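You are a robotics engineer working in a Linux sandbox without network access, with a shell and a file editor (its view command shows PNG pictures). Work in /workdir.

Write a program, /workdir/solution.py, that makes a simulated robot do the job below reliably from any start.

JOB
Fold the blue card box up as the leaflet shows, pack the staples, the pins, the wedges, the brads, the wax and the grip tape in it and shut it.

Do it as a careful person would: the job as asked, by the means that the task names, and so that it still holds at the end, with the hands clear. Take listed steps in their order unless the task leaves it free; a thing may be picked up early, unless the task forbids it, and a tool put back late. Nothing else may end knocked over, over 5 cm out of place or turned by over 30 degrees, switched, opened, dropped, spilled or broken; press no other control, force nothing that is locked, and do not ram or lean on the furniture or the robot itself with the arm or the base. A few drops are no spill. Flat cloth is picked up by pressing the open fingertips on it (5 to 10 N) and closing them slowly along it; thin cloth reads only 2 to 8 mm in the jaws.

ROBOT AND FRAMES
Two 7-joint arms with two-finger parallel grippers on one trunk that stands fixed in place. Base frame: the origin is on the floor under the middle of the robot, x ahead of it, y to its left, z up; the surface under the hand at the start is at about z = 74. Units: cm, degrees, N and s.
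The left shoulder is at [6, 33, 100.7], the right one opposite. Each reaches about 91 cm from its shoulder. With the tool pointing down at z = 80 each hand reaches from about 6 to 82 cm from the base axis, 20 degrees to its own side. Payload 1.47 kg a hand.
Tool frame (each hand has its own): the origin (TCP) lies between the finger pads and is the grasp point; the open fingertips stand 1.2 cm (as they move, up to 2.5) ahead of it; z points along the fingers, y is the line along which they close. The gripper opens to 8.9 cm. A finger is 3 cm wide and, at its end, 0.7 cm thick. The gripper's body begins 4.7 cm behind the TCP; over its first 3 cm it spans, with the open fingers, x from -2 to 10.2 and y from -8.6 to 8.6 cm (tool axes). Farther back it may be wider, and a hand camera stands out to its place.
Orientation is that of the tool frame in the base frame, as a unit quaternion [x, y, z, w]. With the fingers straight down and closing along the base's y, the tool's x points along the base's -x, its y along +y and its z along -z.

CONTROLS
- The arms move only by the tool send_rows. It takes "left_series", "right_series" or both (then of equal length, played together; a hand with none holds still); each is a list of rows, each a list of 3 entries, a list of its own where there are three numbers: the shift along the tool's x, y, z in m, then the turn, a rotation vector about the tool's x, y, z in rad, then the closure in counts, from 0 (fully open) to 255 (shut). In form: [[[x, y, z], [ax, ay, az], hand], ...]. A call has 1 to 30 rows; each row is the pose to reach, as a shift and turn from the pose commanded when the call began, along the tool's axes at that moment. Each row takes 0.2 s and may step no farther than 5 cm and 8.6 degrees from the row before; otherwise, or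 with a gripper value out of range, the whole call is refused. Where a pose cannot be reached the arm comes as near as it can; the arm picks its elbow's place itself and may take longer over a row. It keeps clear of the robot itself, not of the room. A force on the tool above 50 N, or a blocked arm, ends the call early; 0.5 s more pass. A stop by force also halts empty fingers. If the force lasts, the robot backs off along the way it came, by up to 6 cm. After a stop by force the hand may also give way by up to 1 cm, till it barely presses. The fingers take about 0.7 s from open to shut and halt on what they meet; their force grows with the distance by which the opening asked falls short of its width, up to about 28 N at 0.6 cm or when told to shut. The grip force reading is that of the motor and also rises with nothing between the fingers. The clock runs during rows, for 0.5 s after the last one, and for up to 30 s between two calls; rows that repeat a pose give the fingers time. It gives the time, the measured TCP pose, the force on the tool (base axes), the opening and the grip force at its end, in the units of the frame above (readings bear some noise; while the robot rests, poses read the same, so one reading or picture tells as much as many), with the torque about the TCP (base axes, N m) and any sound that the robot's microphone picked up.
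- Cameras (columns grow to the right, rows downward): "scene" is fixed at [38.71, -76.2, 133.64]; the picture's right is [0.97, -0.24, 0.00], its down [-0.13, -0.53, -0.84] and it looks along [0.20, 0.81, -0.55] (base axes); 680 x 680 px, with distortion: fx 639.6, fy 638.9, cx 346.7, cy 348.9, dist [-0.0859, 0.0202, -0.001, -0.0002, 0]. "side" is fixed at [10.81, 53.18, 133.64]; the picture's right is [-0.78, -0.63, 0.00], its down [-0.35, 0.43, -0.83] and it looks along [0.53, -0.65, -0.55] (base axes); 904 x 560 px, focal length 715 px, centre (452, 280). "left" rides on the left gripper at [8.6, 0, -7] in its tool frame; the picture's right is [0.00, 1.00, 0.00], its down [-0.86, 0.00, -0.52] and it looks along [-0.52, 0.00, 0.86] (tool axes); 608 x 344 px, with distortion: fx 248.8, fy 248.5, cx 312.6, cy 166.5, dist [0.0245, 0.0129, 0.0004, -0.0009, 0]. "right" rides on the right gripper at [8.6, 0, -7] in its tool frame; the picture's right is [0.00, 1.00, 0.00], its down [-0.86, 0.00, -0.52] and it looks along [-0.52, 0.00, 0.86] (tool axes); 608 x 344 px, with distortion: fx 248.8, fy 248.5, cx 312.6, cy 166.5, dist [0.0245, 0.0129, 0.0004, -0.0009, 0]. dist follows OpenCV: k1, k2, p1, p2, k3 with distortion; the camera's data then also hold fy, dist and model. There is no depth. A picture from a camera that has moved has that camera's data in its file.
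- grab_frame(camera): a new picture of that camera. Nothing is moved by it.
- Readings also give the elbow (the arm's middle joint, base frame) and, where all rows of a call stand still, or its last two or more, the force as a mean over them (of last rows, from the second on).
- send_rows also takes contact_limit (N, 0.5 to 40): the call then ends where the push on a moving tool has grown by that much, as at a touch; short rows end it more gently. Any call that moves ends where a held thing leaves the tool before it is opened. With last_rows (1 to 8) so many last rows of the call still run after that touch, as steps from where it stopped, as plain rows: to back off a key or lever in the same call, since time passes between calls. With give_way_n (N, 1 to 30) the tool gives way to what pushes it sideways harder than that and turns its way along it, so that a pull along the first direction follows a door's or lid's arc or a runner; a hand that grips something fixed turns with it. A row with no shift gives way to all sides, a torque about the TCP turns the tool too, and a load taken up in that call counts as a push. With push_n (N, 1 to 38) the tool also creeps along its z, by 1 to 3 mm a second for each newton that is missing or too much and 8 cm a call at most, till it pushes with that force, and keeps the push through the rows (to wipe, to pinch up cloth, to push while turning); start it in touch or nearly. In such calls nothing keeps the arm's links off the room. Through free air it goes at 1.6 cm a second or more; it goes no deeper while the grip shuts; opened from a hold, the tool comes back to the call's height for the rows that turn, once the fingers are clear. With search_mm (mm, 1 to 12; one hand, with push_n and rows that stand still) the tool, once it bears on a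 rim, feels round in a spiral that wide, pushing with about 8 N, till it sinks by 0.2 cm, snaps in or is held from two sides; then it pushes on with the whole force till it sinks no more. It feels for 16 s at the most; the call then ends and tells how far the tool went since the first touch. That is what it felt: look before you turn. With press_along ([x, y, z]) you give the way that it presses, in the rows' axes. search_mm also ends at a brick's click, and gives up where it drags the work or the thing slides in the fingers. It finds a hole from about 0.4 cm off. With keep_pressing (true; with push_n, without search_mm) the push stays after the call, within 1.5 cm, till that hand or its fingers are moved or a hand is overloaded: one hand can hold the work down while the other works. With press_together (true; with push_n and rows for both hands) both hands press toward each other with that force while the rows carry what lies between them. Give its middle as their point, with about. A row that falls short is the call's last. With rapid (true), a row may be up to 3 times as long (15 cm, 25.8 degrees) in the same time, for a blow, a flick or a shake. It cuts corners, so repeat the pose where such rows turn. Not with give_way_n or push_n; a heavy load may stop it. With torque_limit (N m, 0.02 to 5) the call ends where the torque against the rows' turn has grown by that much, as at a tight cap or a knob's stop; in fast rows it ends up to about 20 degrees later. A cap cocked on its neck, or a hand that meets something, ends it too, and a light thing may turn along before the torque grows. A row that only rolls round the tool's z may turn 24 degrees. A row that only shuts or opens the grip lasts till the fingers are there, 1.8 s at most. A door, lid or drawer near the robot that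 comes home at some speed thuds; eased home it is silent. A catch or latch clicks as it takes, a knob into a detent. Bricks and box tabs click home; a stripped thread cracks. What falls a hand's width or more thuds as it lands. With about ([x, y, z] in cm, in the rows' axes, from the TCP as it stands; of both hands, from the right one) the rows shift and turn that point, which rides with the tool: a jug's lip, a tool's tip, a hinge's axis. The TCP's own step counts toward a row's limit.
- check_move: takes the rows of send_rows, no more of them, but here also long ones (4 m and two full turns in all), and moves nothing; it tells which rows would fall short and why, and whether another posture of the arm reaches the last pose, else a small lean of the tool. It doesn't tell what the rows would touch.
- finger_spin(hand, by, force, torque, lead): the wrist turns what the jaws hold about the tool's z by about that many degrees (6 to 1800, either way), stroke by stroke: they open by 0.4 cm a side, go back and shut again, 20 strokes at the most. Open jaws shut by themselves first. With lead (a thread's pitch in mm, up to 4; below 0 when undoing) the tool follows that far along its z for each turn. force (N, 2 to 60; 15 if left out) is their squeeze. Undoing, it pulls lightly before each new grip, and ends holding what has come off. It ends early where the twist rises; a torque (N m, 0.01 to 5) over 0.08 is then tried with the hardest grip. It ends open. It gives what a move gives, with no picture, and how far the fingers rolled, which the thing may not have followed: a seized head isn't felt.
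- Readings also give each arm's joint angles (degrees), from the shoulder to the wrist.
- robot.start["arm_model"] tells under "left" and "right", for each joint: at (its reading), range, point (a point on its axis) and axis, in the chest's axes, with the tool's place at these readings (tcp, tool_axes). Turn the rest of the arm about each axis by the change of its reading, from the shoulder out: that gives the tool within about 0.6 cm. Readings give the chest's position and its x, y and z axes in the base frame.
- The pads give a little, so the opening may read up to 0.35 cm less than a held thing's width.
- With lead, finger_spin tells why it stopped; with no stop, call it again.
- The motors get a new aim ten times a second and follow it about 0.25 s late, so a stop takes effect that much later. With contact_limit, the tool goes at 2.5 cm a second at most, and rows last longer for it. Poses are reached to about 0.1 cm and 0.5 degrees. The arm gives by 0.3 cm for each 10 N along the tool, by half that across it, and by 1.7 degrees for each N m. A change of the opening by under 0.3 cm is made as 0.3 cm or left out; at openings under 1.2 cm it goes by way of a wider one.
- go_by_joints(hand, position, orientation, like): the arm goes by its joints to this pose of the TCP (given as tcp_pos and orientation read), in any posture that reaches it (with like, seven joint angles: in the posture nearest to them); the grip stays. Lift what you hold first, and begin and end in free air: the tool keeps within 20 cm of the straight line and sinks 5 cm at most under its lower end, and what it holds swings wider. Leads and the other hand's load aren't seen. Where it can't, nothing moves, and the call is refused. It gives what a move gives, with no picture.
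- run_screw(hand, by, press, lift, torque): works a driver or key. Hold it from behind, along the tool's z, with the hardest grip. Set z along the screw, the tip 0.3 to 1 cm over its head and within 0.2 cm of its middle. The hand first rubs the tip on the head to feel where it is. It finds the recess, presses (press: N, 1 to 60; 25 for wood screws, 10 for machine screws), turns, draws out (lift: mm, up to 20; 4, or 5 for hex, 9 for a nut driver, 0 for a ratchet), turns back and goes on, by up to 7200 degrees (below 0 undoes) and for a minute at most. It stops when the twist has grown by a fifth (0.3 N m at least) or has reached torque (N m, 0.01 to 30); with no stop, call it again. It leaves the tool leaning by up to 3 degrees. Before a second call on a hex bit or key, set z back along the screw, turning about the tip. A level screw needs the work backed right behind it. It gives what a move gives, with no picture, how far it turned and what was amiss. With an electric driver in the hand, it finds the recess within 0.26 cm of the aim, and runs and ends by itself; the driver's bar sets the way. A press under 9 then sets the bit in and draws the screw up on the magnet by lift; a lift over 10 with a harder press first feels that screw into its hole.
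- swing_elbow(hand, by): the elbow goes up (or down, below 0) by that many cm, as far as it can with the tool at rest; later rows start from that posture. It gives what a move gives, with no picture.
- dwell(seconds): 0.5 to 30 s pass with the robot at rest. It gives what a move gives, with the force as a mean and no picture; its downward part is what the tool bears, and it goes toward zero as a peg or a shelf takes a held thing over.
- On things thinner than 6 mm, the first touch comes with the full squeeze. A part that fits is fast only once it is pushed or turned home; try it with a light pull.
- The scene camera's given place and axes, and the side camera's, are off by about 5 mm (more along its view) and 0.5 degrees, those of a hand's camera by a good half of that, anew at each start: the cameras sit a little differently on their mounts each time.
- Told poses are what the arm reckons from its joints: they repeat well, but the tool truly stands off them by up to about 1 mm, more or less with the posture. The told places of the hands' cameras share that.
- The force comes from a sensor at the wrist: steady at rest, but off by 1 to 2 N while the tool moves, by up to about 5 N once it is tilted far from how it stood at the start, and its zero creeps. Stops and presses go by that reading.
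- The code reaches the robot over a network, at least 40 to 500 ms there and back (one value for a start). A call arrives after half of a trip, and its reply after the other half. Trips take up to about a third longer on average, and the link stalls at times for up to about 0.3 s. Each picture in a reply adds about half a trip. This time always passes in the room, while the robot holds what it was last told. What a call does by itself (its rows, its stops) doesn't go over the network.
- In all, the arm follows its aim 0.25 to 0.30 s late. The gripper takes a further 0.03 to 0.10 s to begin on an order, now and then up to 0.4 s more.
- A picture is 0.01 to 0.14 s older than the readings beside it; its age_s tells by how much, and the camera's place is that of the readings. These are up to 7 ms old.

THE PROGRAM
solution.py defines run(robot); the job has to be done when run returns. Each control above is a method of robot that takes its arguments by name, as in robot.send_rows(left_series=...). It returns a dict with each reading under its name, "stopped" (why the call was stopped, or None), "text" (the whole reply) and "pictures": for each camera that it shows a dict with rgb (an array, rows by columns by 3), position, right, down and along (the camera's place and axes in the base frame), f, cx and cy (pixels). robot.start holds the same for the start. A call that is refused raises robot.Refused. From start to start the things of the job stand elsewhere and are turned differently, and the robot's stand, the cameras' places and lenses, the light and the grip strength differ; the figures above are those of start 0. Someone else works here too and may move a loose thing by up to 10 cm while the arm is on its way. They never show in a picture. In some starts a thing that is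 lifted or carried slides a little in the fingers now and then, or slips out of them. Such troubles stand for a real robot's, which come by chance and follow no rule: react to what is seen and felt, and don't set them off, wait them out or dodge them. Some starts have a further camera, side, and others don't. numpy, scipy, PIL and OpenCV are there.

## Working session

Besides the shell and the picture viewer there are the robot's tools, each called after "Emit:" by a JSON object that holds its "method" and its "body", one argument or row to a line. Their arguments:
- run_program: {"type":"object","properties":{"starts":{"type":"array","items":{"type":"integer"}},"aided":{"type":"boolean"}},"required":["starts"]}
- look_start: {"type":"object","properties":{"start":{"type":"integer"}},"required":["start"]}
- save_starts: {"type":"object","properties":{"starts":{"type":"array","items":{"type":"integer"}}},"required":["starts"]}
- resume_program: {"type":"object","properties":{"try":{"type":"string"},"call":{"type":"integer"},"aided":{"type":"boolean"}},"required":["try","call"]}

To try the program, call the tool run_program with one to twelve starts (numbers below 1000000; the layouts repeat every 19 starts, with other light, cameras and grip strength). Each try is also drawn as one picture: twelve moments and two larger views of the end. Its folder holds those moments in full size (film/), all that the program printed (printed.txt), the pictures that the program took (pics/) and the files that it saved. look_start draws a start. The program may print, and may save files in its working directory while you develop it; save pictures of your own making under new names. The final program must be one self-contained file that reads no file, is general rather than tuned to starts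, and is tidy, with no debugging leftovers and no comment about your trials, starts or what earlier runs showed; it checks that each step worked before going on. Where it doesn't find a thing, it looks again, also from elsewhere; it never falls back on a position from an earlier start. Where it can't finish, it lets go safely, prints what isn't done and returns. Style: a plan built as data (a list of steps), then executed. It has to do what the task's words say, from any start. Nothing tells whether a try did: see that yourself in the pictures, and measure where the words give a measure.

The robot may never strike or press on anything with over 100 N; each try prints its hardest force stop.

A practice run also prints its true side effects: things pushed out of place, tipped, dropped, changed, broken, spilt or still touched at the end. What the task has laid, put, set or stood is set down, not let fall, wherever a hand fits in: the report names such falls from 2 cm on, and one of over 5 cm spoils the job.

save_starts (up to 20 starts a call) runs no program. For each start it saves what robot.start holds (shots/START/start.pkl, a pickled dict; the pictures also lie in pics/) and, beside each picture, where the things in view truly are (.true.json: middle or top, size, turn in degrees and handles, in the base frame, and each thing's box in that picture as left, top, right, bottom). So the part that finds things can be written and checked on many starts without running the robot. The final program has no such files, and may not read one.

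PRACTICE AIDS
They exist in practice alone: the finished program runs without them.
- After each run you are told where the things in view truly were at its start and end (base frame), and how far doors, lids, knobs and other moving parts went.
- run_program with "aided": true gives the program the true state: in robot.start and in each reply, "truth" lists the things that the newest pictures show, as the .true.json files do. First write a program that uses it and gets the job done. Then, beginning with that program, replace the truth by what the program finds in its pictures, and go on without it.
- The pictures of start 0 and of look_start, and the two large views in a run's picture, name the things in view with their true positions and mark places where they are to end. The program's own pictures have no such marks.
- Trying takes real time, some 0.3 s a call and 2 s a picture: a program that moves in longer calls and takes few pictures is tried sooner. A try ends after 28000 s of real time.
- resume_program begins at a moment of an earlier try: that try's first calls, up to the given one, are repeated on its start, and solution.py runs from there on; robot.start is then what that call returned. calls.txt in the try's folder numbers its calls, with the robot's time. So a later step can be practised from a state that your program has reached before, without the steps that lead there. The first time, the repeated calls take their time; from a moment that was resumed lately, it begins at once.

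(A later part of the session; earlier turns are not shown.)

```bash
cd /workdir && cat src/e_job.py src/f_fold.py
```

```text
# ---------------------------------------------------------------------------- looking and holding

def watching(side, out=14, u=3, w=17):
    """Where a hand waits, with its camera on the box."""
    return Key([u, out * side, w], lean(OUT[side], dv=12 * side))


def raised(key, w):
    return key._replace(at=[*key.at[:2], w])


def on_front_wall(side, w, width, tilt=0):
    """Fingers astride the front wall; `tilt` tips the box up about that wall's foot."""
    c, s = cos_sin(tilt)
    return Key([-7.05 + 0.45 * c - w * s, 3.5 * side, 0.45 * s + w * c], lean(OUT[side], du=-tilt), width)


def on_lid_edge(side, width, angle=90):
    """Fingers astride the top of the lid, which stands at this angle to the table."""
    swing = rot(Y, 90 - angle)
    return Key([6.9, 0, 0.15] + swing @ [0, 4.8 * side, 16.25], swing @ lean(OUT[side], dv=30 * side), width)


class Job:
    """What the steps share: the arms, what has been seen and what is being held."""

    def __init__(self, robot):
        self.robot, self.arms, self.card = robot, Arms(robot), Card()
        self.things = {name: [] for name in THINGS}  # Sightings, the likeliest first.
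        self.packed = []
        self.lid_hand = None  # The hand that holds the lid upright.
        self.way_back = []  # The keys that set a carried thing down again.
        self.turned = 0  # How far the box has been turned from how it lay.

    def view(self, camera):
        view = View(self.robot.grab_frame(camera=camera)['pictures'][camera], camera)
        view.remount(self.card.mounts[camera])
        return view

    def views(self, sides=NAME):
        return [self.view(camera) for camera in (*(NAME[side] for side in sides), 'scene')]

    def settle(self):
        """Lays the arms' frame on the box as last seen, and tells how far that moved it."""
        state, arms = self.card.state, self.arms
        corner = arms.origin + arms.axes @ (10 * X)
        before, arms.origin, arms.axes = arms.origin, np.array([state['x'], state['y'], TABLE]), rot(Z, state['yaw'])
        return max(np.linalg.norm(arms.origin - before), np.linalg.norm(arms.origin + arms.axes @ (10 * X) - corner))

    def look(self, likely):
        """Stands the free hands back and measures the box; the creases in `likely` may have any angle."""
        card, free = self.card, [side for side in NAME if side != self.lid_hand]
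        for attempt in range(4):
            back = 3 * (attempt // 2)
            posts = {side: watching(side, 14 + back, -4 if self.lid_hand else 3, 17 + 2 * back) for side in free}
            self.arms.travel({side: [post._replace(turn=self.arms.key(side).turn), post] for side, post in posts.items()}, rest=2)
            for side, post in posts.items():
                if self.arms.wound(side):
                    aloft = post._replace(at=self.arms.local(np.array([42, 26 * side, TABLE + 38])))
                    self.arms.travel({side: aloft})
                    self.robot.swing_elbow(hand=NAME[side], by=30)
                    self.arms.unwind(side, aloft)
                    self.arms.travel({side: post}, rest=2)
            views, before = self.views(free), dict(card.state)
            for span in (0, 13):
                card.state = {**before, **likely}
                if span:
                    card.search(views, span, 40)
                card.fit(views, [name for name in card.loose() if name not in likely])
                card.state.update({crease: before[crease] for crease in likely})
                card.scan(views, likely)
                if card.fit(views, card.loose()) > 0.55:
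                    if self.lid_hand or self.settle() < 2.5:
                        return views
                    break
            else:
                card.state = before
        raise Failed('the box cannot be made out')

    def check(self, folds):
        """Looks whether creases are as `folds` says: their likely angle, and the least and most that will do."""
        self.look({crease: likely for crease, (likely, _, _) in folds.items()})
        for crease, (_, least, most) in folds.items():
            if not least <= self.card.state[crease] <= most:
                raise Failed(f'the {crease} is at {self.card.state[crease]:.0f} degrees')

    def glance(self, sides=NAME):
        """Makes sure from where the hands are that the box is still where they are going."""
        before = dict(self.card.state)
        views = self.views(sides)
        clear = self.card.fit(views) > 0.22
        moved = max(abs(self.card.state[name] - before[name]) / limit for name, limit in (('x', 0.5), ('y', 0.5), ('yaw', 2)))
        self.card.state = before
        if moved > 1 or not clear:
            raise Failed('the box has been moved')
        return views

    def approach(self, keys):
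        """Brings the hands over the box one by one, and down to keys just short of it."""
        for side, key in keys.items():
            self.arms.unwind(side, raised(key, 14))
        if self.arms.move(keys, step=2, rest=3, contact_limit=8):
            raise Failed('something is in the way')
        self.glance()

    def hold_down(self, side, force):
        """Presses the box on the table, and returns a function that lets the frame follow that hand."""
        arms = self.arms
        if not arms.press(side, force, 3.2):
            raise Failed('the box is not under the hand')
        offset = arms.origin - arms.pose(side)[0]

        def follow():
            arms.origin = np.array([*(arms.pose(side)[0] + offset)[:2], TABLE])
        return follow

    def peel(self, side, way, edge, angle, follow):
        """Lifts a flat flap by friction: a fingertip pushes that way against its edge and swings up with it.

        `edge` gives the finger's key for an angle and a distance from the crease.
        """
        arms, free = self.arms, self.arms.force(side)
        if not arms.press(side, 4, 1.15):
            # The table ends here, so the finger keeps level with it by itself.
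            arms.shift(side, 0.38 * Z, rest=2)
        if not arms.press(side, 16, 2.6, way):
            raise Failed('the edge of the card is not felt')
        follow()
        crease = edge(0, 0)
        radius = (crease.at - arms.key(side, crease.finger).at) @ way
        arms.move({side: [edge(turned, radius + turned / 300) for turned in range(5, angle + 1, 5)]}, rest=2)
        if np.linalg.norm(arms.force(side) - free) < 4:
            raise Failed('the card has slipped off the finger')

    def push(self, side, keys):
        """Bends card along these keys, which should not take much force."""
        if self.arms.move({side: keys}, step=0.5, rest=3, contact_limit=18):
            raise Failed('the card does not give')

    def pinch(self, side, key, thickness):
        """Closes the fingers on card of this thickness."""
        self.arms.move({side: key}, step=1.5)
        if abs(self.arms.grip(side, 0) - thickness) > 0.25 + 0.1 * thickness:
            raise Failed('the fingers have not closed on the card')

    def lift_off(self, *sides):
        """Opens what is shut on card and takes the hands straight up."""
        for side in sides:
            if self.arms.aim[side][2] < 0.5 and self.arms.width(side) > 0.2:
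                self.arms.grip(side, 4, rest=3)
        keys = {side: self.arms.key(side) for side in sides}
        self.arms.move({side: [raised(key, key.at[2] + 2), raised(key, max(12, key.at[2] + 2))] for side, key in keys.items()}, step=2)

    def set_back(self):
        """Sets down what is being carried, where it came from."""
        arms, (*way, down) = self.arms, self.way_back or [None]
        for side, width in arms.load.items():
            arms.move({side: [raised(arms.key(side), way[0].at[2]), *way]}, step=2)
            arms.move({side: down}, step=0.4, rest=1, contact_limit=5)
            arms.load = {}
            arms.grip(side, width + 0.7)

    def lower_lid(self):
        """Let go of upright, the lid would spring back and shove the light tray away."""
        if self.lid_hand:
            side, self.lid_hand = self.lid_hand, None
            self.card.state.update({'back wall': 43, 'lid': 0})
            if self.arms.aim[side][2] < 0.5 and np.linalg.norm(self.arms.key(side).at - on_lid_edge(side, 0).at) < 1:
                self.arms.move({side: [on_lid_edge(side, 0, angle) for angle in range(85, 54, -5)]})

    def draw_out(self, side):
        """Opens a hand that is shut on card, and draws it out of the work along its fingers."""
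        arms = self.arms
        if arms.aim[side][2] < 0.5 and arms.width(side) > 0.2:
            arms.grip(side, 4, rest=3)
        key = arms.key(side)
        if key.at[2] < 11 or abs(key.at[1]) < 13 and key.at[2] < 18.5:
            key = key._replace(at=key.at - 7 * key.turn[:, 2])
            arms.move({side: [key, raised(key, max(key.at[2], 19))]}, step=1.5)

    def let_go(self):
        """Frees both hands as far as that can be done; one may have to wait for the other."""
        high, low = sorted(NAME, key=lambda side: -self.arms.tip(side)[2])
        for action, *details in ((self.set_back,), (self.draw_out, -(self.lid_hand or -high)), (self.lower_lid,),
                                 (self.draw_out, low), (self.draw_out, high)):
            try:
                action(*details)
            except (Failed, self.robot.Refused) as trouble:
                print(f'Trouble in letting go: {trouble}')

    def note_things(self, views):
        """Keeps what the hands' pictures show of the things that are not yet packed."""
        seen = [(view, sightings(view)) for view in views if view.camera != 'scene']
        for name in THINGS:
            places = [(place.doubt + np.linalg.norm(place.at - view.eye) / 100, place) for view, found in seen
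                      for place in found[name] if np.linalg.norm(place.at - self.arms.origin) < 50]
            if places:
                self.things[name] = [place for _, place in sorted(places, key=lambda pair: pair[0])]

    def room(self, points):
        """How far these points on the table are from the nearest of the things."""
        places = [self.arms.local(found[0].at)[:2] for found in self.things.values() if found]
        return min((np.linalg.norm(place - point) - 2.5 for place in places for point in points), default=99)


# ---------------------------------------------------------------------------- folding

def find_blank(job):
    """Finds the flat blank and the things, and learns from it how the cameras sit on their mounts."""
    arms, card = job.arms, job.card
    sets = [[View(picture, camera) for camera, picture in job.robot.start['pictures'].items() if camera in card.mounts]]
    for side in sorted(NAME, key=lambda side: side * arms.tip(side)[1]):
        arms.unwind(side, Key([-3, 24 * side, 28], FAR))
    for u, v in ((1, 0), (-8, 10), (6, -10)):
        arms.travel({side: Key([u, v + 14 * side, 30], lean(FAR, du=-31)) for side in NAME}, rest=2)
        sets.append(job.views())
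        card.search(sets[-1], 20, 60)
        if card.fit(sets[-1]) > 0.25:
            break
    else:
        raise Failed('the blank is not to be seen')
    job.settle()
    for keys in ({side: Key([0, 15 * side, 19], lean(FAR, du=-25)) for side in NAME}, {side: watching(side) for side in NAME}):
        arms.travel(keys, rest=2)
        sets.append(job.views())
    card.search(sets[-1], 13, 40)
    card.fit(sets[-1])
    now, still = dict(card.state), []
    for views in sets:
        if card.fit(views) > 0.25 and math.hypot(card.state['x'] - now['x'], card.state['y'] - now['y']) < 1.5:
            still += views
        card.state = dict(now)
    if min(card.fit(still, calibrate=True) for _ in range(2)) < 0.5:
        raise Failed('the blank cannot be made out')
    job.settle()
    job.note_things(still)


def fold_side(job, s):
    """One hand holds the floor down; the other peels the side up by its edge, then bends it far over."""
    arms, upright, slanted = job.arms, lean(FAR, dv=6 * s), lean(FAR, dv=30 * s)
    u = max(np.arange(-4, 4.1, 0.5), key=lambda u: min(1, job.room([(u - 1.5, 15 * s), (u + 1.5, 15 * s), (u, 16 * s)])) - 0.01 * abs(u))
    flat = job.card.state[f'{NAME[s]} side'] < 10

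    def finger(v, w, turn=slanted):
        return Key([u, v * s, w], turn, 5, -s)

    def edge(angle, radius):
        c, si = cos_sin(angle)
        return finger(8.65 + radius * c, 0.05 + radius * si, upright)

    def face(angle):
        c, si = cos_sin(angle)
        return finger(8.65 + 3.5 * c + 0.15 * si, 0.2 + 3.5 * si - 0.15 * c)

    job.approach({s: finger(13.9, 0.8, upright if flat else slanted), -s: Key([u, s, 1.5], lean(FAR, dv=-35 * s))})
    free = arms.force(s)
    follow = job.hold_down(-s, 28)
    if flat:
        job.peel(s, -s * Y, edge, 45, follow)
        arms.move({s: [edge(40, 5), edge(25, 5.5)]}, step=0.6, rest=1)
        follow()
    job.push(s, [finger(14, 0.45), finger(12.6, 0.7), finger(11.3, 1.6), *map(face, range(50, 136, 5))])
    # The ears now come down on the flat card; pushed much harder, they would be bent backward.
    for angle in range(138, 154, 3):
        arms.move({s: face(angle)}, rest=3)
        if np.linalg.norm(arms.force(s) - free) > 8:
            break
    job.robot.dwell(seconds=15)
    arms.move({s: [*map(face, (120, 100, 80, 60)), finger(13, 4), finger(13, 8)]})
    job.lift_off(s, -s)


def fold_ear(job, s, end):
    """Pushes the ear at the front (-1) or back (1) end round and pinches it against its side."""
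    arms = job.arms
    gap = 3.05 if end < 0 else 2.35

    def fingers(u, inner, outer, w=1.1):
        return Key([end * u, inner * s, w], FAR, outer - inner, s)

    if end < 0:
        job.approach({s: fingers(12.4, 11.5, 13, 2.3), -s: Key([9.3, -3 * s, 1.3], FAR, 6)})
        job.hold_down(-s, 14)
    else:
        job.approach({s: fingers(12.4, 11.5, 13, 2.3), -s: on_front_wall(-s, 6.5, 4)})
        job.pinch(-s, on_front_wall(-s, 1.5, 4), 0.95)
    arms.move({s: [fingers(12.4, 9.9, 11.5, 2.2), fingers(11.9, 7.5, 11, 2.1), fingers(10.3, 5.9, 10.5), fingers(8.1, 4.8, 10.5),
                   fingers(6.5, 4.7, 10.3), fingers(5, 4.7, 9.2), fingers(2.2, 4.9, 8.9)]}, step=0.6, rest=1)
    arms.move({s: fingers(2.2, 8.85 - gap, 8.85)}, step=0.5, rest=8)
    arms.move({s: [fingers(3, 4.5, 10), fingers(4.5, 2, 10), fingers(4.5, 2, 10, 3)]}, step=0.7)
    job.lift_off(s)
    arms.travel({s: raised(fingers(4.5, 12, 14), 14)})
    job.lift_off(-s)


def across(side, u, w, slant, width, finger, out=0):
    """The near (-1) or the far (1) finger of a hand that closes along u and leans toward the robot."""
    return Key([u, out * side, w], lean(OUT[-side], du=-slant), width, -finger * side)


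def floor_holder(side):
    return Key([5, 0.5 * side, 1.7], lean(FAR, du=12, dv=20 * side))


def wall_folder(job):
    return job.arms.share_out(lambda side: across(side, -15, 7, 45, 4, 1), floor_holder)


def fold_front_wall(job):
    """Curls the inner wall up by its edge, which lets a finger under it to push the wall up."""
    arms, s = job.arms, wall_folder(job)

    def edge(angle, radius):
        c, si = cos_sin(angle)
        return across(s, -11.75 - radius * c, 0.05 + radius * si, 6, 7, -1)

    def under(u, w):
        return across(s, u, w, 35, 5, -1)

    def face(angle, radius=3.6):
        c, si = cos_sin(angle)
        return under(-6.9 - radius * c - 0.15 * si, 0.15 + radius * si - 0.15 * c)

    job.approach({s: raised(edge(0, 5.7), 0.8), -s: floor_holder(-s)})
    follow = job.hold_down(-s, 28)
    job.peel(s, X, edge, 75, follow)
    arms.move({s: [edge(62, 5.2), edge(45, 5.6), edge(28, 6.2), under(-17.8, 0.5)]}, step=0.6, rest=1)
    follow()
    job.push(s, [under(-12.3, 0.5), under(-11.5, 0.9), face(25, 4.2), face(40, 3.8), *map(face, range(55, 96, 10))])
    arms.move({s: [face(70), face(45), under(-12, 2.5), under(-15, 4), under(-16, 10)]})
    job.lift_off(s, -s)


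def fold_inner_wall(job):
    """Rolls the inner wall over the ears and holds it upright while the other hand presses its tabs home."""
    arms, s = job.arms, wall_folder(job)

    def finger(u, w, slant=45, width=5.4):
        return across(s, u, w, slant, width, 1, 4.6)

    def rolled(angle):
        """The far finger is on the inner wall at this angle to the table, and the near one backs the front wall."""
        (c, si), slant = cos_sin(angle), np.interp(angle, (-85, -55, 0, 45), (0, 18, 25, 45))
        return finger(-6.3 + 3.4 * c, 5.1 + 3.4 * si, slant, (0.9 + 3.4 * c) / cos_sin(slant)[0])

    def presser(u, v, w):
        return Key([u, -v * s, w], lean(OUT[-s], dv=-35 * s), 0, 0, 1.5)

    job.approach({s: finger(-15, 6.3), -s: floor_holder(-s)})
    follow = job.hold_down(-s, 20)
    job.push(s, [finger(-11, 6.3), finger(-8, 6.8), finger(-5.8, 7.3)])
    for angles in ((45, 30, 15, 0), (-15, -30, -45), (-60, -75, -85)):
        follow()
        arms.move({s: [*map(rolled, angles)]}, step=0.4, rest=2)
    arms.move({s: across(s, -6.6, 1.7, 0, 1.2, 0, 4.6)}, rest=2)
    arms.grip(s, 0)
    job.lift_off(-s)
    arms.travel({-s: [presser(2, 8, 11), presser(-6.45, 8, 9), presser(-6.45, 7.2, 6)]}, rest=3)
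    arms.sounds = ''
    if not arms.press(-s, 26, 2.5):
        raise Failed('the front wall is not under the fingers')
    arms.press(s, 28, 1.3)
    arms.press(-s, 10, 0.8)
    if 'click' not in arms.sounds:
        arms.grip(s, 1.3)
        arms.move({s: raised(arms.key(s), 2.3)}, rest=2)
        arms.grip(s, 0)
        arms.press(s, 36, 1.9)
    arms.move({-s: presser(-6.45, 7.2, 6), s: raised(arms.key(s), arms.tip(s)[2])}, step=0.5, rest=1)
    arms.grip(s, 4)
    arms.travel({-s: presser(-4, 14, 14)})
    job.lift_off(s)


def behind_lid(angle, up, v, behind, tilt=0):
    """A point behind the straight back wall and lid at this angle to the table, `up` cm from their crease."""
    (c, s), (ct, st) = cos_sin(angle), cos_sin(tilt)
    return np.array([-7.05 + 13.95 * ct - 0.15 * st + (up + 4.8) * c + behind * s, v,
                     13.95 * st + 0.15 * ct + (up + 4.8) * s - behind * c])


def turn_box(job, sides, angle):
    """Turns the box on the spot, with the hands that hold it."""
    keys = {side: job.arms.key(side) for side in sides}
    turns = [rot(Z, part) for part in np.linspace(0, angle, 16)]
    job.arms.move({side: [key._replace(at=turn @ key.at, turn=turn @ key.turn) for turn in turns]
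                   for side, key in keys.items()}, step=3, rest=2)
    job.card.state['yaw'] += angle
    job.turned += angle
    job.settle()


def raise_lid(job, s):
    """The other hand tips the box up by its front, so that hand s gets under the lid and swings it up."""
    arms, state = job.arms, job.card.state
    rest, tilt = state['back wall'], 18 if state['back wall'] < 18 else 0
    v = s * (6.2 + 3.95 * max(0, cos_sin(state[f'{NAME[s]} wing'])[0]))

    def finger(angle, behind, slant, width, tilt=0, v=v):
        return Key(behind_lid(angle, 6.5, v, behind, tilt), lean(OUT[s], dv=slant * s), width, s, -1.5)

    job.approach({-s: on_front_wall(-s, 6.5, 4)})
    job.pinch(-s, on_front_wall(-s, 1.5, 4), 0.95)
    start = finger(rest + tilt, 3.3, 40, 7, tilt)
    arms.travel({-s: [on_front_wall(-s, 1.5, 0, t) for t in np.linspace(0, tilt, 7)],
                 s: [watching(s, 17), start._replace(at=[start.at[0], 17 * s, 14])]})
    arms.move({s: [start._replace(at=start.at + [0, 4.5 * s, 0]), start]}, rest=1)
    shares = np.linspace(0, 1, 12)
    arms.move({-s: [on_front_wall(-s, 1.5, 0, tilt * (1 - t)) for t in shares],
               s: [finger(50 * t + (rest + tilt) * (1 - t), 2.5 - 1.3 * t, 40 + 10 * t, 7, tilt * (1 - t)) for t in shares]}, step=3, rest=1)
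    arms.move({s: [finger(50 + 47 * t, 1.2 - 1.05 * t, 50, 7 - 2.2 * t) for t in shares]}, rest=8)
    arms.move({s: [Key([7, v - 0.65 * s, 14.5], lean(OUT[s], dv=40 * s), 4.8, s, -1.5),
                   Key([7, 7.5 * s, 17], lean(OUT[s], dv=30 * s), 4.8, s, -1.5),
                   Key([7, 4.8 * s, 16.4], lean(OUT[s], dv=30 * s), 4.8, s)]}, rest=1)
    arms.move({s: on_lid_edge(s, 0)._replace(finger=s)}, step=0.3, rest=6)
    job.pinch(s, on_lid_edge(s, 0), 0.4)
    job.lid_hand = s
    if abs(state['yaw']) > 12:
        # Both arms can work on the lid only while it roughly faces the robot.
        turn_box(job, NAME, math.copysign(5, state['yaw']) - state['yaw'])
    job.lift_off(-s)


def leave_lid(job, s):
    job.arms.grip(s, 4, rest=3)
    job.arms.move({s: [on_lid_edge(s, 4)._replace(at=at) for at in ([6.9, 9 * s, 23.5], [6.9, 15 * s, 22])]}, step=2)


def hold_lid(job, s):
    """Sees to it that hand s is the one that holds the lid upright."""
    if job.lid_hand is None:
        raise_lid(job, s)
    elif job.lid_hand != s:
        job.arms.travel({s: [on_lid_edge(s, 4)._replace(at=at) for at in ([6.9, 15 * s, 22], [6.9, 9 * s, 23.5])]})
        job.pinch(s, on_lid_edge(s, 4), 0.4)
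        job.lid_hand = s
        leave_lid(job, -s)


def fold_back_wall(job):
    raise_lid(job, job.arms.share_out(lambda side: Key([18, 10 * side, 2], lean(OUT[side], dv=40 * side)),
                                      lambda side: on_front_wall(side, 1.5, 0, 18), RIGHT))


def fold_wing(job, s):
    """Sweeps a wing in and pinches it against the lid, which the other hand holds."""
    arms = job.arms
    hold_lid(job, -s)
    turn = lean(OUT[s], dv=60 * s)

    def finger(u, v, width, w=12.45):
        return Key([u, v * s, w], turn, width, -s, -1.5)

    def swept(angle):
        c, si = cos_sin(angle)
        radius, behind = np.interp(angle, (80, 110), (3, 3.5)), 0.7 * abs(c) - 0.45
        return finger(6.9 - radius * si + behind * c, 8.15 + radius * c + behind * si, 0)

    arms.unwind(s, finger(0, 18, 0, 18))
    arms.travel({s: [finger(4, 16, 0, 17.5), finger(10, 15, 0), finger(10, 11.15, 0)]})
    arms.move({s: [*map(swept, range(0, 136, 9))]}, step=0.5, rest=2)
    arms.move({s: [*map(swept, (110, 90, 70)), finger(4, 11.5, 0), finger(4.1, 11.5, 3.6)]}, rest=3)
    arms.move({s: [finger(4.1, 7.5, 3.6), finger(4.2, 6.5, 3.1), finger(4.4, 4.3, 2.7), finger(5.55, 4.3, 1.5)]}, step=0.4, rest=8)
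    arms.move({s: [finger(3.5, 4.3, 4), finger(1.5, 5.5, 6.5)]}, step=0.6, rest=1)
    arms.move({s: finger(1.5, 14, 6.5, 16.5)}, step=2)


def fold_tuck(job):
    """Takes the tuck in the fingers and turns it over while the lid sinks back."""
    arms = job.arms

    def on_tuck(angle, fold, width=0, out=1.5, finger=0, side=None):
        swing, side = rot(Y, 90 - angle - fold), side or s
        return Key(behind_lid(angle, 12.75, 0, 0) + swing @ [0, 3.5 * side, out], swing @ lean(OUT[side], dv=30 * side), width, finger)

    s = arms.share_out(lambda side: on_tuck(36, 105, side=side), lambda side: on_front_wall(side, 1.5, 0), job.lid_hand)
    hold_lid(job, s)
    arms.travel({-s: [on_front_wall(-s, 16, 4)._replace(at=[-6.6, -10 * s, 16]), on_front_wall(-s, 7, 4)]})
    job.pinch(-s, on_front_wall(-s, 1.5, 4), 0.95)
    arms.move({s: [on_lid_edge(s, 1.8)._replace(finger=s), on_tuck(90, 0, 1.8, finger=s)]}, step=0.5, rest=1)
    arms.move({s: on_tuck(90, 0)}, step=0.4, rest=4)
    job.pinch(s, on_tuck(90, 0), 0.4)
    arms.move({s: [on_tuck(90 - 54 * t, 105 * t) for t in np.linspace(0, 1, 16)]}, rest=2)
    arms.move({s: [on_tuck(36 + 10 * t, 105 - 45 * t) for t in np.linspace(0, 1, 6)]}, rest=1)
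    arms.grip(s, 4, rest=3)
    job.lid_hand = None
    away = on_tuck(46, 60, 4, 7)
    arms.move({s: [away, away._replace(at=[12, 17 * s, 22])]}, step=1.5)
    job.lift_off(-s)


def turn_back(job):
    """Turns the box back to how it lay, so that its lid hangs over none of the things."""
    if abs(job.turned) > 1:
        s = max(NAME, key=lambda side: job.arms.ease(side, on_front_wall(side, 1.5, 0)))
        job.approach({s: on_front_wall(s, 6.5, 4)})
        job.pinch(s, on_front_wall(s, 1.5, 4), 0.95)
        turn_box(job, [s], -job.turned)
        job.lift_off(s)
```

```bash
cd /workdir && cat src/g_pack.py; cat dev/b; cat dev/wrap.py; cat dev/cfg.py
```

```text
# ---------------------------------------------------------------------------- packing and shutting

# Balls that fill the hand: their middles in the tool's frame and their radii.
HAND_BALLS = np.array([(0, 3.6, 0, 1.7), (0, -3.6, 0, 1.7), (0, 5.6, -3.7, 2), (0, -5.6, -3.7, 2),
                       (0, 0, -8, 5.3), (8.5, 0, -8, 2.8), (-4, 0, -10, 2.8)])
SEARCH = ((-2, 17, 22), (12, 20, 27), (-12, 14, 24), (4, 27, 26))


def plan_grasp(job, name, place):
    """The hand and key that take a thing with most room to the box and to what stands behind it."""
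    arms, at = job.arms, job.arms.local(place.at)
    card = np.vstack([RIMS[panel] @ turn.T + shift for panel, (turn, shift) in panel_frames(job.card.state).items()])
    yaw = place.yaw - job.card.state['yaw']
    others = [arms.local(found[0].at) for other, found in job.things.items() if found and other != name and other not in job.packed]

    def cost(choice):
        side, key = choice
        origin, turn, _ = arms.tool(key)
        balls = origin + HAND_BALLS[:, :3] @ turn.T
        room = min((np.linalg.norm(balls[:, None] - card, axis=2) - HAND_BALLS[:, 3:]).min(),
                   *(np.linalg.norm(arms.local(balls[:2]) - other, axis=1).min() - 3.5 for other in others), 1.5)
        roll = abs(arms.wrist_roll(side, key))
        return (-4 * room + 0.5 * max(0, balls[5, 0] - 66) + 0.005 * roll + 2 * max(0, roll - 158)
                + 20 * max(0, 1.5 - arms.spare_reach(side, key)) + 10 * max(0, -side * at[1]))

    turns = [(angle, 0) for angle in range(0, 360, 15)] if THINGS[name].patch != 'white' else [
        (yaw + half + off, 0.5 * abs(off)) for half in (0, 180) for off in (0, -8, 8, -16, 16)]
    choices = [((side, Key([*at[:2], 0.9], rot(Z, angle) @ FAR, THINGS[name].width + 2.4)), extra) for side in NAME for angle, extra in turns]
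    return min(choices, key=lambda pair: cost(pair[0]) + pair[1])[0]


def lane(key, side, start, end):
    """The keys by which a hand gets from over a thing to beside the tray, clear of the lid, at these heights."""
    u, v, _ = key.at
    if abs(u) < 7 and abs(v) < 8.7:
        return [raised(key, max(start, 7.2)), raised(key, max(end, 7.2))]
    if u < -12:
        return [raised(key, start), key._replace(at=[max(u, -16), np.clip(v, -17, 17), end])]
    side = math.copysign(1, v) if abs(v) > 8 else side
    inward = np.max(HAND_BALLS[:, 3] - side * HAND_BALLS[:, :3] @ key.turn[1])
    out = side * max(abs(v), 10.5 + inward if u > 4 else 0)
    return [key._replace(at=at) for at in ([u, v, start], [u, out, start], [min(u, 2), out, start], [min(u, 2), 17 * side, end])]


def hover_over(job, name, place):
    """Follows a sighting up from close by.  Returns the hand and its grasp, or None if nothing is there."""
    arms = job.arms
    s, key = plan_grasp(job, name, place)
    arms.travel({-s: watching(-s, 21)})
    way = lane(key, s, 10, 16)[::-1]
    arms.unwind(s, way[0])
    arms.travel({s: way})
    for w in (9, 4, 4, 4):
        if arms.move({s: raised(key, w)}, step=2, rest=3, contact_limit=8):
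            raise Failed(f'something is in the way to the {name}')
        view = job.view(NAME[s])
        near = [found for found in sightings(view)[name] if found.doubt < 1.1 and np.linalg.norm(found.at - place.at) < 12]
        if not near:
            break
        place = min(near, key=lambda found: found.doubt)
        job.things[name] = [place]
        (hand, new), old = plan_grasp(job, name, place), key
        if hand != s or np.linalg.norm(np.subtract(new.at, old.at)) > 3:
            break
        key = new if THINGS[name].patch == 'white' and np.trace(new.turn.T @ old.turn) > 2.5 else old._replace(at=new.at)
        if w == 4 and np.linalg.norm(np.subtract(new.at, old.at)) < 0.7:
            return s, key
    arms.travel({s: lane(arms.key(s), s, 10, 16)})
    return None


def find(job, name):
    """Hovers over a thing, looking for it from several places if it is not where it was seen."""
    for post in (None, *SEARCH):
        if post:
            u, v, w = post
            job.arms.travel({side: watching(side, 18) for side in NAME})
            job.arms.travel({side: Key([u, v * side, w], lean(FAR, du=-31)) for side in NAME}, rest=2)
            job.note_things([job.view(camera) for camera in NAME.values()])
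        for _ in range(2):
            grasp = job.things[name] and hover_over(job, name, job.things[name].pop(0))
            if grasp:
                return grasp
    raise Failed(f'the {name} cannot be found')


def pack(job, name):
    """Takes a thing by its sides and sets it down in its slot on the box's floor."""
    arms, thing = job.arms, THINGS[name]
    s, key = find(job, name)
    arms.move({s: raised(key, 3)}, rest=1)
    if arms.move({s: key}, step=0.5, rest=1, contact_limit=5):
        raise Failed(f'the fingers do not get round the {name}')
    key = key._replace(width=thing.width - 0.7)
    if abs(arms.grip(s, key.width) - thing.width) > 0.3:
        arms.grip(s, thing.width + 2)
        raise Failed(f'the {name} is not in the fingers')
    arms.load = {s: thing.width}
    way = lane(key, s, 4.2, 4.2)
    way.append(raised(way[-1], 7.2))
    over = Key([*thing.slot, 7.2], FAR, key.width)
    job.way_back = [way[0], key]
    arms.move({s: way}, step=2.5)
    job.way_back = [*reversed(way), key]
    arms.move({s: [way[-1]._replace(turn=FAR), over]}, step=2.5, rest=3)
    view = job.glance()[0 if s == LEFT else 1]
    offsets = [arms.local(found.at) - over.at for found in sightings(view, 6.3)[name]]
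    off = min((offset[0] for offset in offsets if abs(offset[1]) < 1), key=abs, default=0)
    down = over._replace(at=[thing.slot[0] - np.clip(off, -1.2, 1.2), thing.slot[1], 3.6])
    arms.move({s: [raised(down, 7.2), down]}, step=1.5, rest=2, contact_limit=5)
    arms.move({s: raised(down, 0.6)}, step=0.3, rest=1, contact_limit=3)
    if arms.tip(s)[2] > 2.3:
        raise Failed(f'the {name} does not get down to the floor')
    arms.load = {}
    arms.grip(s, thing.width + 0.5)
    arms.move({s: raised(arms.key(s), 4.5)}, step=1.5)
    arms.move({s: raised(arms.key(s), 9)._replace(width=7)}, step=2, rest=3)
    lying = [found for found in sightings(job.view(NAME[s]), 0.3)[name] if np.linalg.norm(arms.local(found.at)[:2] - thing.slot) < 1.5]
    arms.travel({s: raised(arms.key(s), 14)})
    if not lying:
        job.things[name] = []
        raise Failed(f'the {name} is not seen in its place')
    job.packed.append(name)


def on_lid(angle, up, behind):
    """A point behind the lid while that leans forward by `angle` from the upright back wall."""
    c, s = cos_sin(angle)
    return 6.9 - up * s + behind * c, 4.95 + up * c + behind * s


def shut_lid(job):
    """One hand brings the lid over; the other backs the front wall, then guides the tuck in behind it."""
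    arms, state = job.arms, job.card.state
    rest = min(state['back wall'], 80)

    def lifter(s, angle, back=0.0, v=4):
        share = (90 - angle) / (90 - rest)
        at = behind_lid(angle, 12.75, v * s, 0) + [0.15 + back + 0.3 * share, 0, -1.2]
        return Key(at, lean(FAR, du=-10 * share, dv=35 * s), 0, 0, -1.5)

    s = max(NAME, key=lambda side: arms.spare_reach(side, lifter(side, rest, 2)))

    def pusher(angle, up, force=2, slant=0):
        share = max(0, 1 - angle / 35)
        u, w = on_lid(angle, up, 0.15 - force / 20)
        return Key([u, 4 * s * share, w], lean(FAR, du=slant, dv=35 * s * share), 0, 0, -1.5)

    def fence(u, w, slant=8):
        return Key([u, 0, w], lean(NEAR, du=-slant), 5, 0, -1.5)

    arms.unwind(s, lifter(s, rest)._replace(at=[8, 15 * s, 17]))
    arms.unwind(-s, fence(-11, 14, 30))
    arms.travel({s: lifter(s, rest, 2, 15), -s: fence(-9.5, 4, 30)}, rest=2)
    job.glance()
    arms.move({s: lifter(s, rest, 2)}, step=1.5)
    arms.move({-s: fence(-7.1, 4, 30)}, step=0.5)
    arms.move({s: [lifter(s, angle) for angle in np.linspace(rest, 90, 11)]}, rest=1)
    arms.move({s: [pusher(angle, 11.4 - angle / 35) for angle in range(0, 36, 5)]}, rest=1)
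    arms.move({s: [pusher(42, 8, 2.5), pusher(48, 5.5, 4, 10), pusher(55, 5, 4, 10), pusher(60, 5, 4, 10)]}, step=0.5, rest=1)
    arms.move({-s: [fence(-10, 4, 30), fence(-10, 7.5)]})
    arms.move({-s: [fence(-7.5, 7.3), fence(-6.5, 6.5), fence(-5.6, 6.1)]}, step=0.3, rest=1)
    arms.move({s: [pusher(angle, 5, 7, 10) for angle in (62, 64, 66, 68)],
               -s: [fence(-5.6, w) for w in (5.95, 5.8, 5.65, 5.5)]}, rest=2)
    arms.move({s: [pusher(angle, 5, 8, 10) for angle in (71, 74, 77)]}, step=0.2, rest=3)
    arms.move({-s: [fence(-7, 5.7), fence(-11, 6.5)]}, step=0.5)
    arms.move({s: [pusher(angle, 5, 6, 90 - angle) for angle in (80, 84, 88, 90)]}, step=0.2, rest=2)
    arms.travel({-s: [fence(-12, 12), watching(-s, 19, -6)]})
    arms.move({s: [Key([3, 0, 7], FAR), Key([-4, 0, 7], FAR), Key([-4, 0, 5.9], FAR)]}, rest=3)
    arms.move({s: Key([-4, 0, 5.0], FAR)}, step=0.3)
    job.robot.dwell(seconds=10)
    for v in (4.6, -4.6):
        arms.move({s: [raised(arms.key(s), 6.5), Key([-7.5, v, 6.5], FAR), Key([-7.5, v, 5.6], FAR)]}, rest=3)
        arms.press(s, 25, 2.2)
    job.lift_off(s)


# ---------------------------------------------------------------------------- the plan

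# `folds` gives for creases the angle at which the step should leave them, and the least and most that will do.
# `locks` names the creases that stay square from then on.
Step = namedtuple('Step', 'title action details folds locks', defaults=((), {}, ()))
TRIES = 5

PLAN = [
    Step('find the blank', find_blank),
    *(Step(f'fold the {NAME[s]} side up', fold_side, (s,), {f'{NAME[s]} side': (84, 70, 100)}) for s in NAME),
    *(Step(f'fold the {NAME[s]} front ear in', fold_ear, (s, -1), {f'{NAME[s]} front ear': (88, 65, 121)}) for s in NAME),
    Step('fold the front wall up', fold_front_wall, (), {'front wall': (42, 28, 70), 'wall top': (10, -20, 90), 'inner wall': (15, -20, 121)}),
    Step('fold the inner wall in', fold_inner_wall, (), {'front wall': (90, 78, 102), 'wall top': (90, 0, 180), 'inner wall': (90, 0, 180)},
         ('left side', 'right side', 'left front ear', 'right front ear', 'front wall', 'wall top', 'inner wall')),
    *(Step(f'fold the {NAME[s]} back ear in', fold_ear, (s, 1), {f'{NAME[s]} back ear': (90, 65, 121)}) for s in NAME),
    Step('fold the back wall up', fold_back_wall, (), {'back wall': (82, 70, 100), 'lid': (8, -10, 25)}),
    *(Step(f'fold the {NAME[s]} wing in', fold_wing, (s,), {f'{NAME[s]} wing': (91, 65, 180)}) for s in NAME),
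    Step('fold the tuck in', fold_tuck, (), {'back wall': (46, 25, 75), 'lid': (0, -15, 25), 'tuck': (54, 36, 100)}),
    Step('turn the box back', turn_back),
    *(Step(f'pack the {name}', pack, (name,)) for name in THINGS),
    Step('shut the lid', shut_lid, (), {'back wall': (88, 83, 96), 'lid': (90, 84, 99), 'tuck': (90, 70, 121)}),
]


def perform(job, step):
    """Does a step and checks it by looking."""
    step.action(job, *step.details)
    job.check(step.folds)


def recover(job, step):
    """Frees the hands and looks at the box anew.  Tells whether the step's folds are made after all."""
    job.let_go()
    try:
        if step.action is not find_blank:
            job.check(step.folds)
    except (Failed, job.robot.Refused):
        return False
    return bool(step.folds) and step.action is not shut_lid


def succeeds(job, step):
    for _ in range(TRIES):
        try:
            perform(job, step)
            return True
        except (Failed, job.robot.Refused) as trouble:
            print(f'Trouble in "{step.title}": {trouble}')
        if recover(job, step):
            return True
    return False


def run(robot):
    job = Job(robot)
    for number, step in enumerate(PLAN):
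        if not succeeds(job, step):
            print('Not done:', '; '.join(step.title for step in PLAN[number:]))
            return
        job.card.lock(step.locks)
    print('The box is folded, packed and shut.')
#!/bin/bash
# usage: dev/b "verbose=1, stop=5"   (dev build)   |   dev/b final
cd /workdir
if [ "$1" = final ]; then cat src/[a-z]_*.py > solution.py; else echo "CFG.update($1)" > dev/cfg.py; cat src/[a-z]_*.py dev/wrap.py > solution.py; fi
python3 -m py_compile solution.py


# ============================ DEV WRAPPER (not in the final program)
import pickle, glob, time as _time, os, sys, traceback
CFG = dict(verbose=0, pics=1, stop=99, resume=None)
exec(open('/workdir/dev/cfg.py').read())
np.set_printoptions(precision=2, suppress=True, linewidth=200)
import builtins
_log = open('log.txt', 'w')
def print(*a, **k):
    text = ' '.join(map(str, a)); _log.write(text + '\n'); _log.flush()
    if CFG['verbose'] or not (text.startswith('  [') or 'BOX MOVED' in text or 'heard' in text and 'click' in text): builtins.print(text)
class Proxy:
    def __init__(s, robot):
        s.r, s.start, s.Refused, s.n, s.t, s.truth, s.heard = robot, robot.start, robot.Refused, 0, 0, {}, []
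        s.note(robot.start)
    def note(s, rep):
        s.t = rep.get('time', s.t)
        for t in rep.get('truth', []) or []: s.truth[t['name'].replace('blue card box ', '').replace('lid wing','wing').replace('lid front flap','tuck').replace('lid flap','tuck')] = (s.n, t)
        for t in rep.get('truth', []) or []:
            if 'card box' not in t['name'] and 'centre' in t:
                old = s.__dict__.setdefault('was', {}).get(t['name']); c = np.array(t['centre']); s.was[t['name']] = (s.n, c)
                if old and np.linalg.norm(old[1] - c) > .6 and c[2] < 75.1 and old[1][2] < 75.1: print(f"   {t['name']} moved in calls {old[0]}..{s.n} by", c - old[1])
        b = s.truth.get('blue card box')
        if b and b[0] == s.n:
            b = np.array([*b[1]['centre'], b[1]['yaw'] / 5])
            if 'box' in s.__dict__ and np.abs(b - s.box).max() > CFG.get('moved', 1.2): print(f'   BOX MOVED [{s.n}] t={s.t}', (b - s.box) * [1, 1, 1, 5])
            s.box = b
        if rep.get('heard'): print(f'   heard[{s.n}]', rep['heard'])
        if rep.get('stopped') and CFG['verbose'] and ('left the tool' not in rep['stopped'] or CFG['verbose'] > 1): print(f'   stop[{s.n}]', rep['stopped'][:150])
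        for k in rep:
            if 'out of reach' in k and rep[k] != 'row 1': print(f'   reach[{s.n}]', k, rep[k], rep['left_joint angles'], rep['right_joint angles'])
    def __getattr__(s, name):
        def call(**k):
            s.n += 1
            rep = getattr(s.r, name)(**k); s.note(rep); return rep
        return call
NV = [0]
def overlay(card, v):
    im = np.ascontiguousarray(v.rgb[:, :, ::-1].astype(np.uint8)); fr = panel_frames(card.state)
    for o in outlines(fr, v): cv2.polylines(im, [np.round(np.clip(o,-3000,3000) * 8).astype(np.int32)], True, (0, 255, 255), 1, cv2.LINE_AA, 3)
    if v.camera == 'scene':
        c = v.project(np.array([card.state['x'] + 3, card.state['y'], TABLE + 6]))
        x, y = int(np.clip(c[0] - 152, 0, 680 - 304)), int(np.clip(c[1] - 100, 0, 680 - 172))
        im = cv2.resize(im[y:y + 172, x:x + 304], (608, 344))
    return im
def keep(job, views, tag):
    if not CFG['pics']: return
    NV[0] += 1
    pickle.dump((dict(job.card.state), dict(job.card.mounts), [(v.camera, {**v.picture, 'rgb': cv2.imencode('.png', np.asarray(v.picture['rgb'], np.uint8))[1]}) for v in views],
                 {k: t for k, (n, t) in job.robot.truth.items() if n > job.robot.n - 3}, tag), open(f'p{NV[0]:03d}.pkl', 'wb'))
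    ims = [overlay(job.card, v) for v in views]
    while len(ims) < 3: ims.insert(0, 0 * ims[0])
    im = np.hstack(ims); cv2.putText(im, f'{NV[0]} {tag}', (5, 20), 0, 0.7, (0, 0, 255), 2)
    cv2.imwrite(f'v{NV[0]:03d}.jpg', im)
SH = lambda n: ''.join(w[0] for w in n.split()) if ' ' in n else n
def report(job):
    st, T, n = job.card.state, job.robot.truth, job.robot.n
    out = ''
    b = T.get('blue card box')
    if b and b[0] > n - 4:
        b = b[1]; out += f" err({st['x']-b['centre'][0]:.1f},{st['y']-b['centre'][1]:.1f},{(st['yaw']-b['yaw']-90+180)%360-180:.0f})"
    out += f" at({st['x']:.0f},{st['y']:.0f},{st['yaw']:.0f})"
    for c in CREASES:
        t = T.get(c); t = t[1]['now'] if t and t[0] > n - 4 else None
        if (st[c] > 3 and st[c] != 90) or (t is not None and abs(t - st[c]) > 4): out += f" {SH(c)}={st[c]:.0f}" + (f"/{t:.0f}" if t is not None else '')
    return out
_views, _fit, _look, _glance, _move, _pinch, _grip = Job.views, Card.fit, Job.look, Job.glance, Arms.move, Job.pinch, Arms.grip
LAST = {}
_unwind = Arms.unwind
def unwind(arms, side, key):
    _unwind(arms, side, key)
    if CFG['verbose'] > 1: print('    unwind', NAME[side], arms.read(side, 'joint angles').round())
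Arms.unwind = unwind
def views(job, sides=NAME): LAST['v'] = _views(job, sides); return LAST['v']
def fit(card, *a, **k): LAST['q'] = _fit(card, *a, **k); LAST['s'] = dict(card.state); return LAST['q']
def look(job, *a, **k):
    try: return _look(job, *a, **k)
    finally:
        keep(job, LAST['v'], 'look ' + LAST['step']); print(f"{'  ' if LAST['q'] > .62 else ' ?'}[{job.robot.n} t={job.robot.t:.0f} v{NV[0]}] {LAST['step']}: q={LAST['q']:.2f}" + report(job))
def glance(job, *a, **k):
    bad = True
    try: r = _glance(job, *a, **k); bad = False; return r
    finally:
        if bad or CFG['verbose']:
            keep(job, LAST['v'], 'glance ' + LAST['step'])
            print(f"   glance v{NV[0]} q={LAST['q']:.2f} d=", np.array([LAST['s'][n] - job.card.state[n] for n in ('x', 'y', 'yaw')]))
def move(arms, goals, *a, **k):
    r = _move(arms, goals, *a, **k)
    if CFG['verbose'] > 1:
        fr = sys._getframe(1)
        while fr.f_code.co_name in ('travel', 'shift', 'grip', 'move', 'press'): fr = fr.f_back
        print(f'    #{arms.robot.n} {fr.f_code.co_name}:{fr.f_lineno}', *(f"{NAME[s][0]} {arms.tip(s)} d{arms.tip(s)-arms.key(s).at} F{arms.force(s).round(0)} w{arms.width(s):.2f} g{float(arms.read(s,'finger_force')):.0f}" for s in (NAME if CFG.get('both') else goals)))
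    if CFG.get('trace'):
        fr = sys._getframe(1)
        while fr.f_code.co_name in ('travel', 'shift', 'grip', 'move', 'push', 'press'): fr = fr.f_back
        if fr.f_code.co_name in CFG['trace']:
            ims = []; n0 = arms.robot.n
            for cam in CFG.get('cams', ['scene']):
                if cam in NAME: cam = NAME[cam]
                v = View(arms.robot.r.grab_frame(camera=cam)['pictures'][cam], cam) if 0 else None
                rep = arms.robot.grab_frame(camera=cam); v = View(rep['pictures'][cam], cam); im = v.rgb[:, :, ::-1].astype(np.uint8)
                if cam in ('scene', 'side'):
                    c = v.project(arms.origin + arms.axes @ CFG.get('focus', [-7, 0, 4])); x, y = int(np.clip(c[0] - 100, 0, im.shape[1] - 200)), int(np.clip(c[1] - 86, 0, im.shape[0] - 172))
                    im = cv2.resize(im[y:y + 172, x:x + 200], (400, 344), interpolation=cv2.INTER_CUBIC)
                ims.append(im)
            NT[0] += 1; im = np.hstack(ims); cv2.putText(im, f'{NT[0]}', (5, 20), 0, 0.7, (0, 0, 255), 2); cv2.imwrite(f't{NT[0]:03d}.jpg', im)
            T = arms.robot.truth
            print(f'      t{NT[0]}', *(f"{SH(c)}={T[c][1]['now']:.0f}" for c in CREASES if c in T and T[c][0] > n0 and c in CFG.get('show', CREASES)), 'box', arms.local(np.array(T['blue card box'][1]['centre'])).round(1), T['blue card box'][1].get('tilt'))
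    return r
NT = [0]
Job.views, Card.fit, Job.look, Job.glance, Arms.move = views, fit, look, glance, move
_perform = perform
def perform(job, step):
    i = PLAN.index(step); LAST['step'] = step.title.replace('fold the ', '')
    if i >= CFG['stop']: raise SystemExit
    if i and LAST.get('saved') != i:
        LAST['saved'] = i
        d = {k: v for k, v in job.__dict__.items() if k not in ('robot', 'arms', 'card', 'way_back')}
        a = {k: v for k, v in job.arms.__dict__.items() if k != 'robot'}; a['reply'] = {k: v for k, v in a['reply'].items() if k != 'pictures'}
        d['things'] = {n: [tuple(s) for s in v] for n, v in d['things'].items()}
        pickle.dump((i, d, a, job.card.__dict__), open(f'st{job.robot.n}.pkl', 'wb'))
    LAST['n', i] = LAST.get(('n', i), 0) + 1
    if LAST['n', i] > CFG.get('tries', 9): raise SystemExit
    try: _perform(job, step)
    except Failed: print(f'   at call {job.robot.n}, step from {max(int(f[2:-4]) for f in glob.glob("st*.pkl") + ["st0.pkl"])}, v{NV[0]}:', '>'.join(f'{f.name}:{f.lineno}' for f in traceback.extract_tb(sys.exc_info()[2])[2:])); raise
_run, _Job = run, Job
def run(robot):
    global Job, PLAN
    p = Proxy(robot); t0 = _time.time()
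    if CFG['resume'] and robot.start.get('time', 1) > 0:
        name, call = CFG['resume']
        i, d, a, c = pickle.load(open(glob.glob(f'/workdir/runs/{name}*/st{call}.pkl')[0], 'rb'))
        p.start = pickle.load(open('/workdir/shots/0/start.pkl', 'rb')); p.n = call
        job = _Job(p); d['things'] = {n: [Sighting(*s) for s in v] for n, v in d['things'].items()}
        job.__dict__.update(d); job.arms.__dict__.update(a); job.card.__dict__.update(c)
        Job = lambda r: job
        if 'turned' not in d and i > 10: i += 1 if i == 11 else 2
        if CFG.get('at'):
            p.n = CFG['at']; job.arms.reply = robot.start; job.arms.aim = {s: (*job.arms.pose(s), job.arms.width(s)) for s in NAME}; LAST['step'] = 'relook'
            job.look({crease: job.card.state[crease] for crease in PLAN[i].folds})
        full = list(PLAN); PLAN[:i] = [Step(f'skip{k}', lambda job: None) for k in range(i)]
        inner = globals()['perform']
        globals()['perform'] = lambda job, step: None if step.title.startswith('skip') else inner(job, step)
    try: _run(p)
    except SystemExit: pass
    except Exception: traceback.print_exc(file=sys.stdout)
    print('end:', *(f"{SH(c)}={p.truth[c][1]['now']:.0f}" for c in ('back wall', 'lid', 'tuck', 'wall top') if c in p.truth))
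    print(f'calls {p.n} sim {p.t:.0f} real {_time.time()-t0:.0f}')
CFG.update(verbose=2, both=1, resume=('059_start6',536), tries=1, trace=['shut_lid'], cams=['scene','left','right'], focus=[-4,0,3], show=['front wall','wall top','inner wall','tuck','lid'])
```

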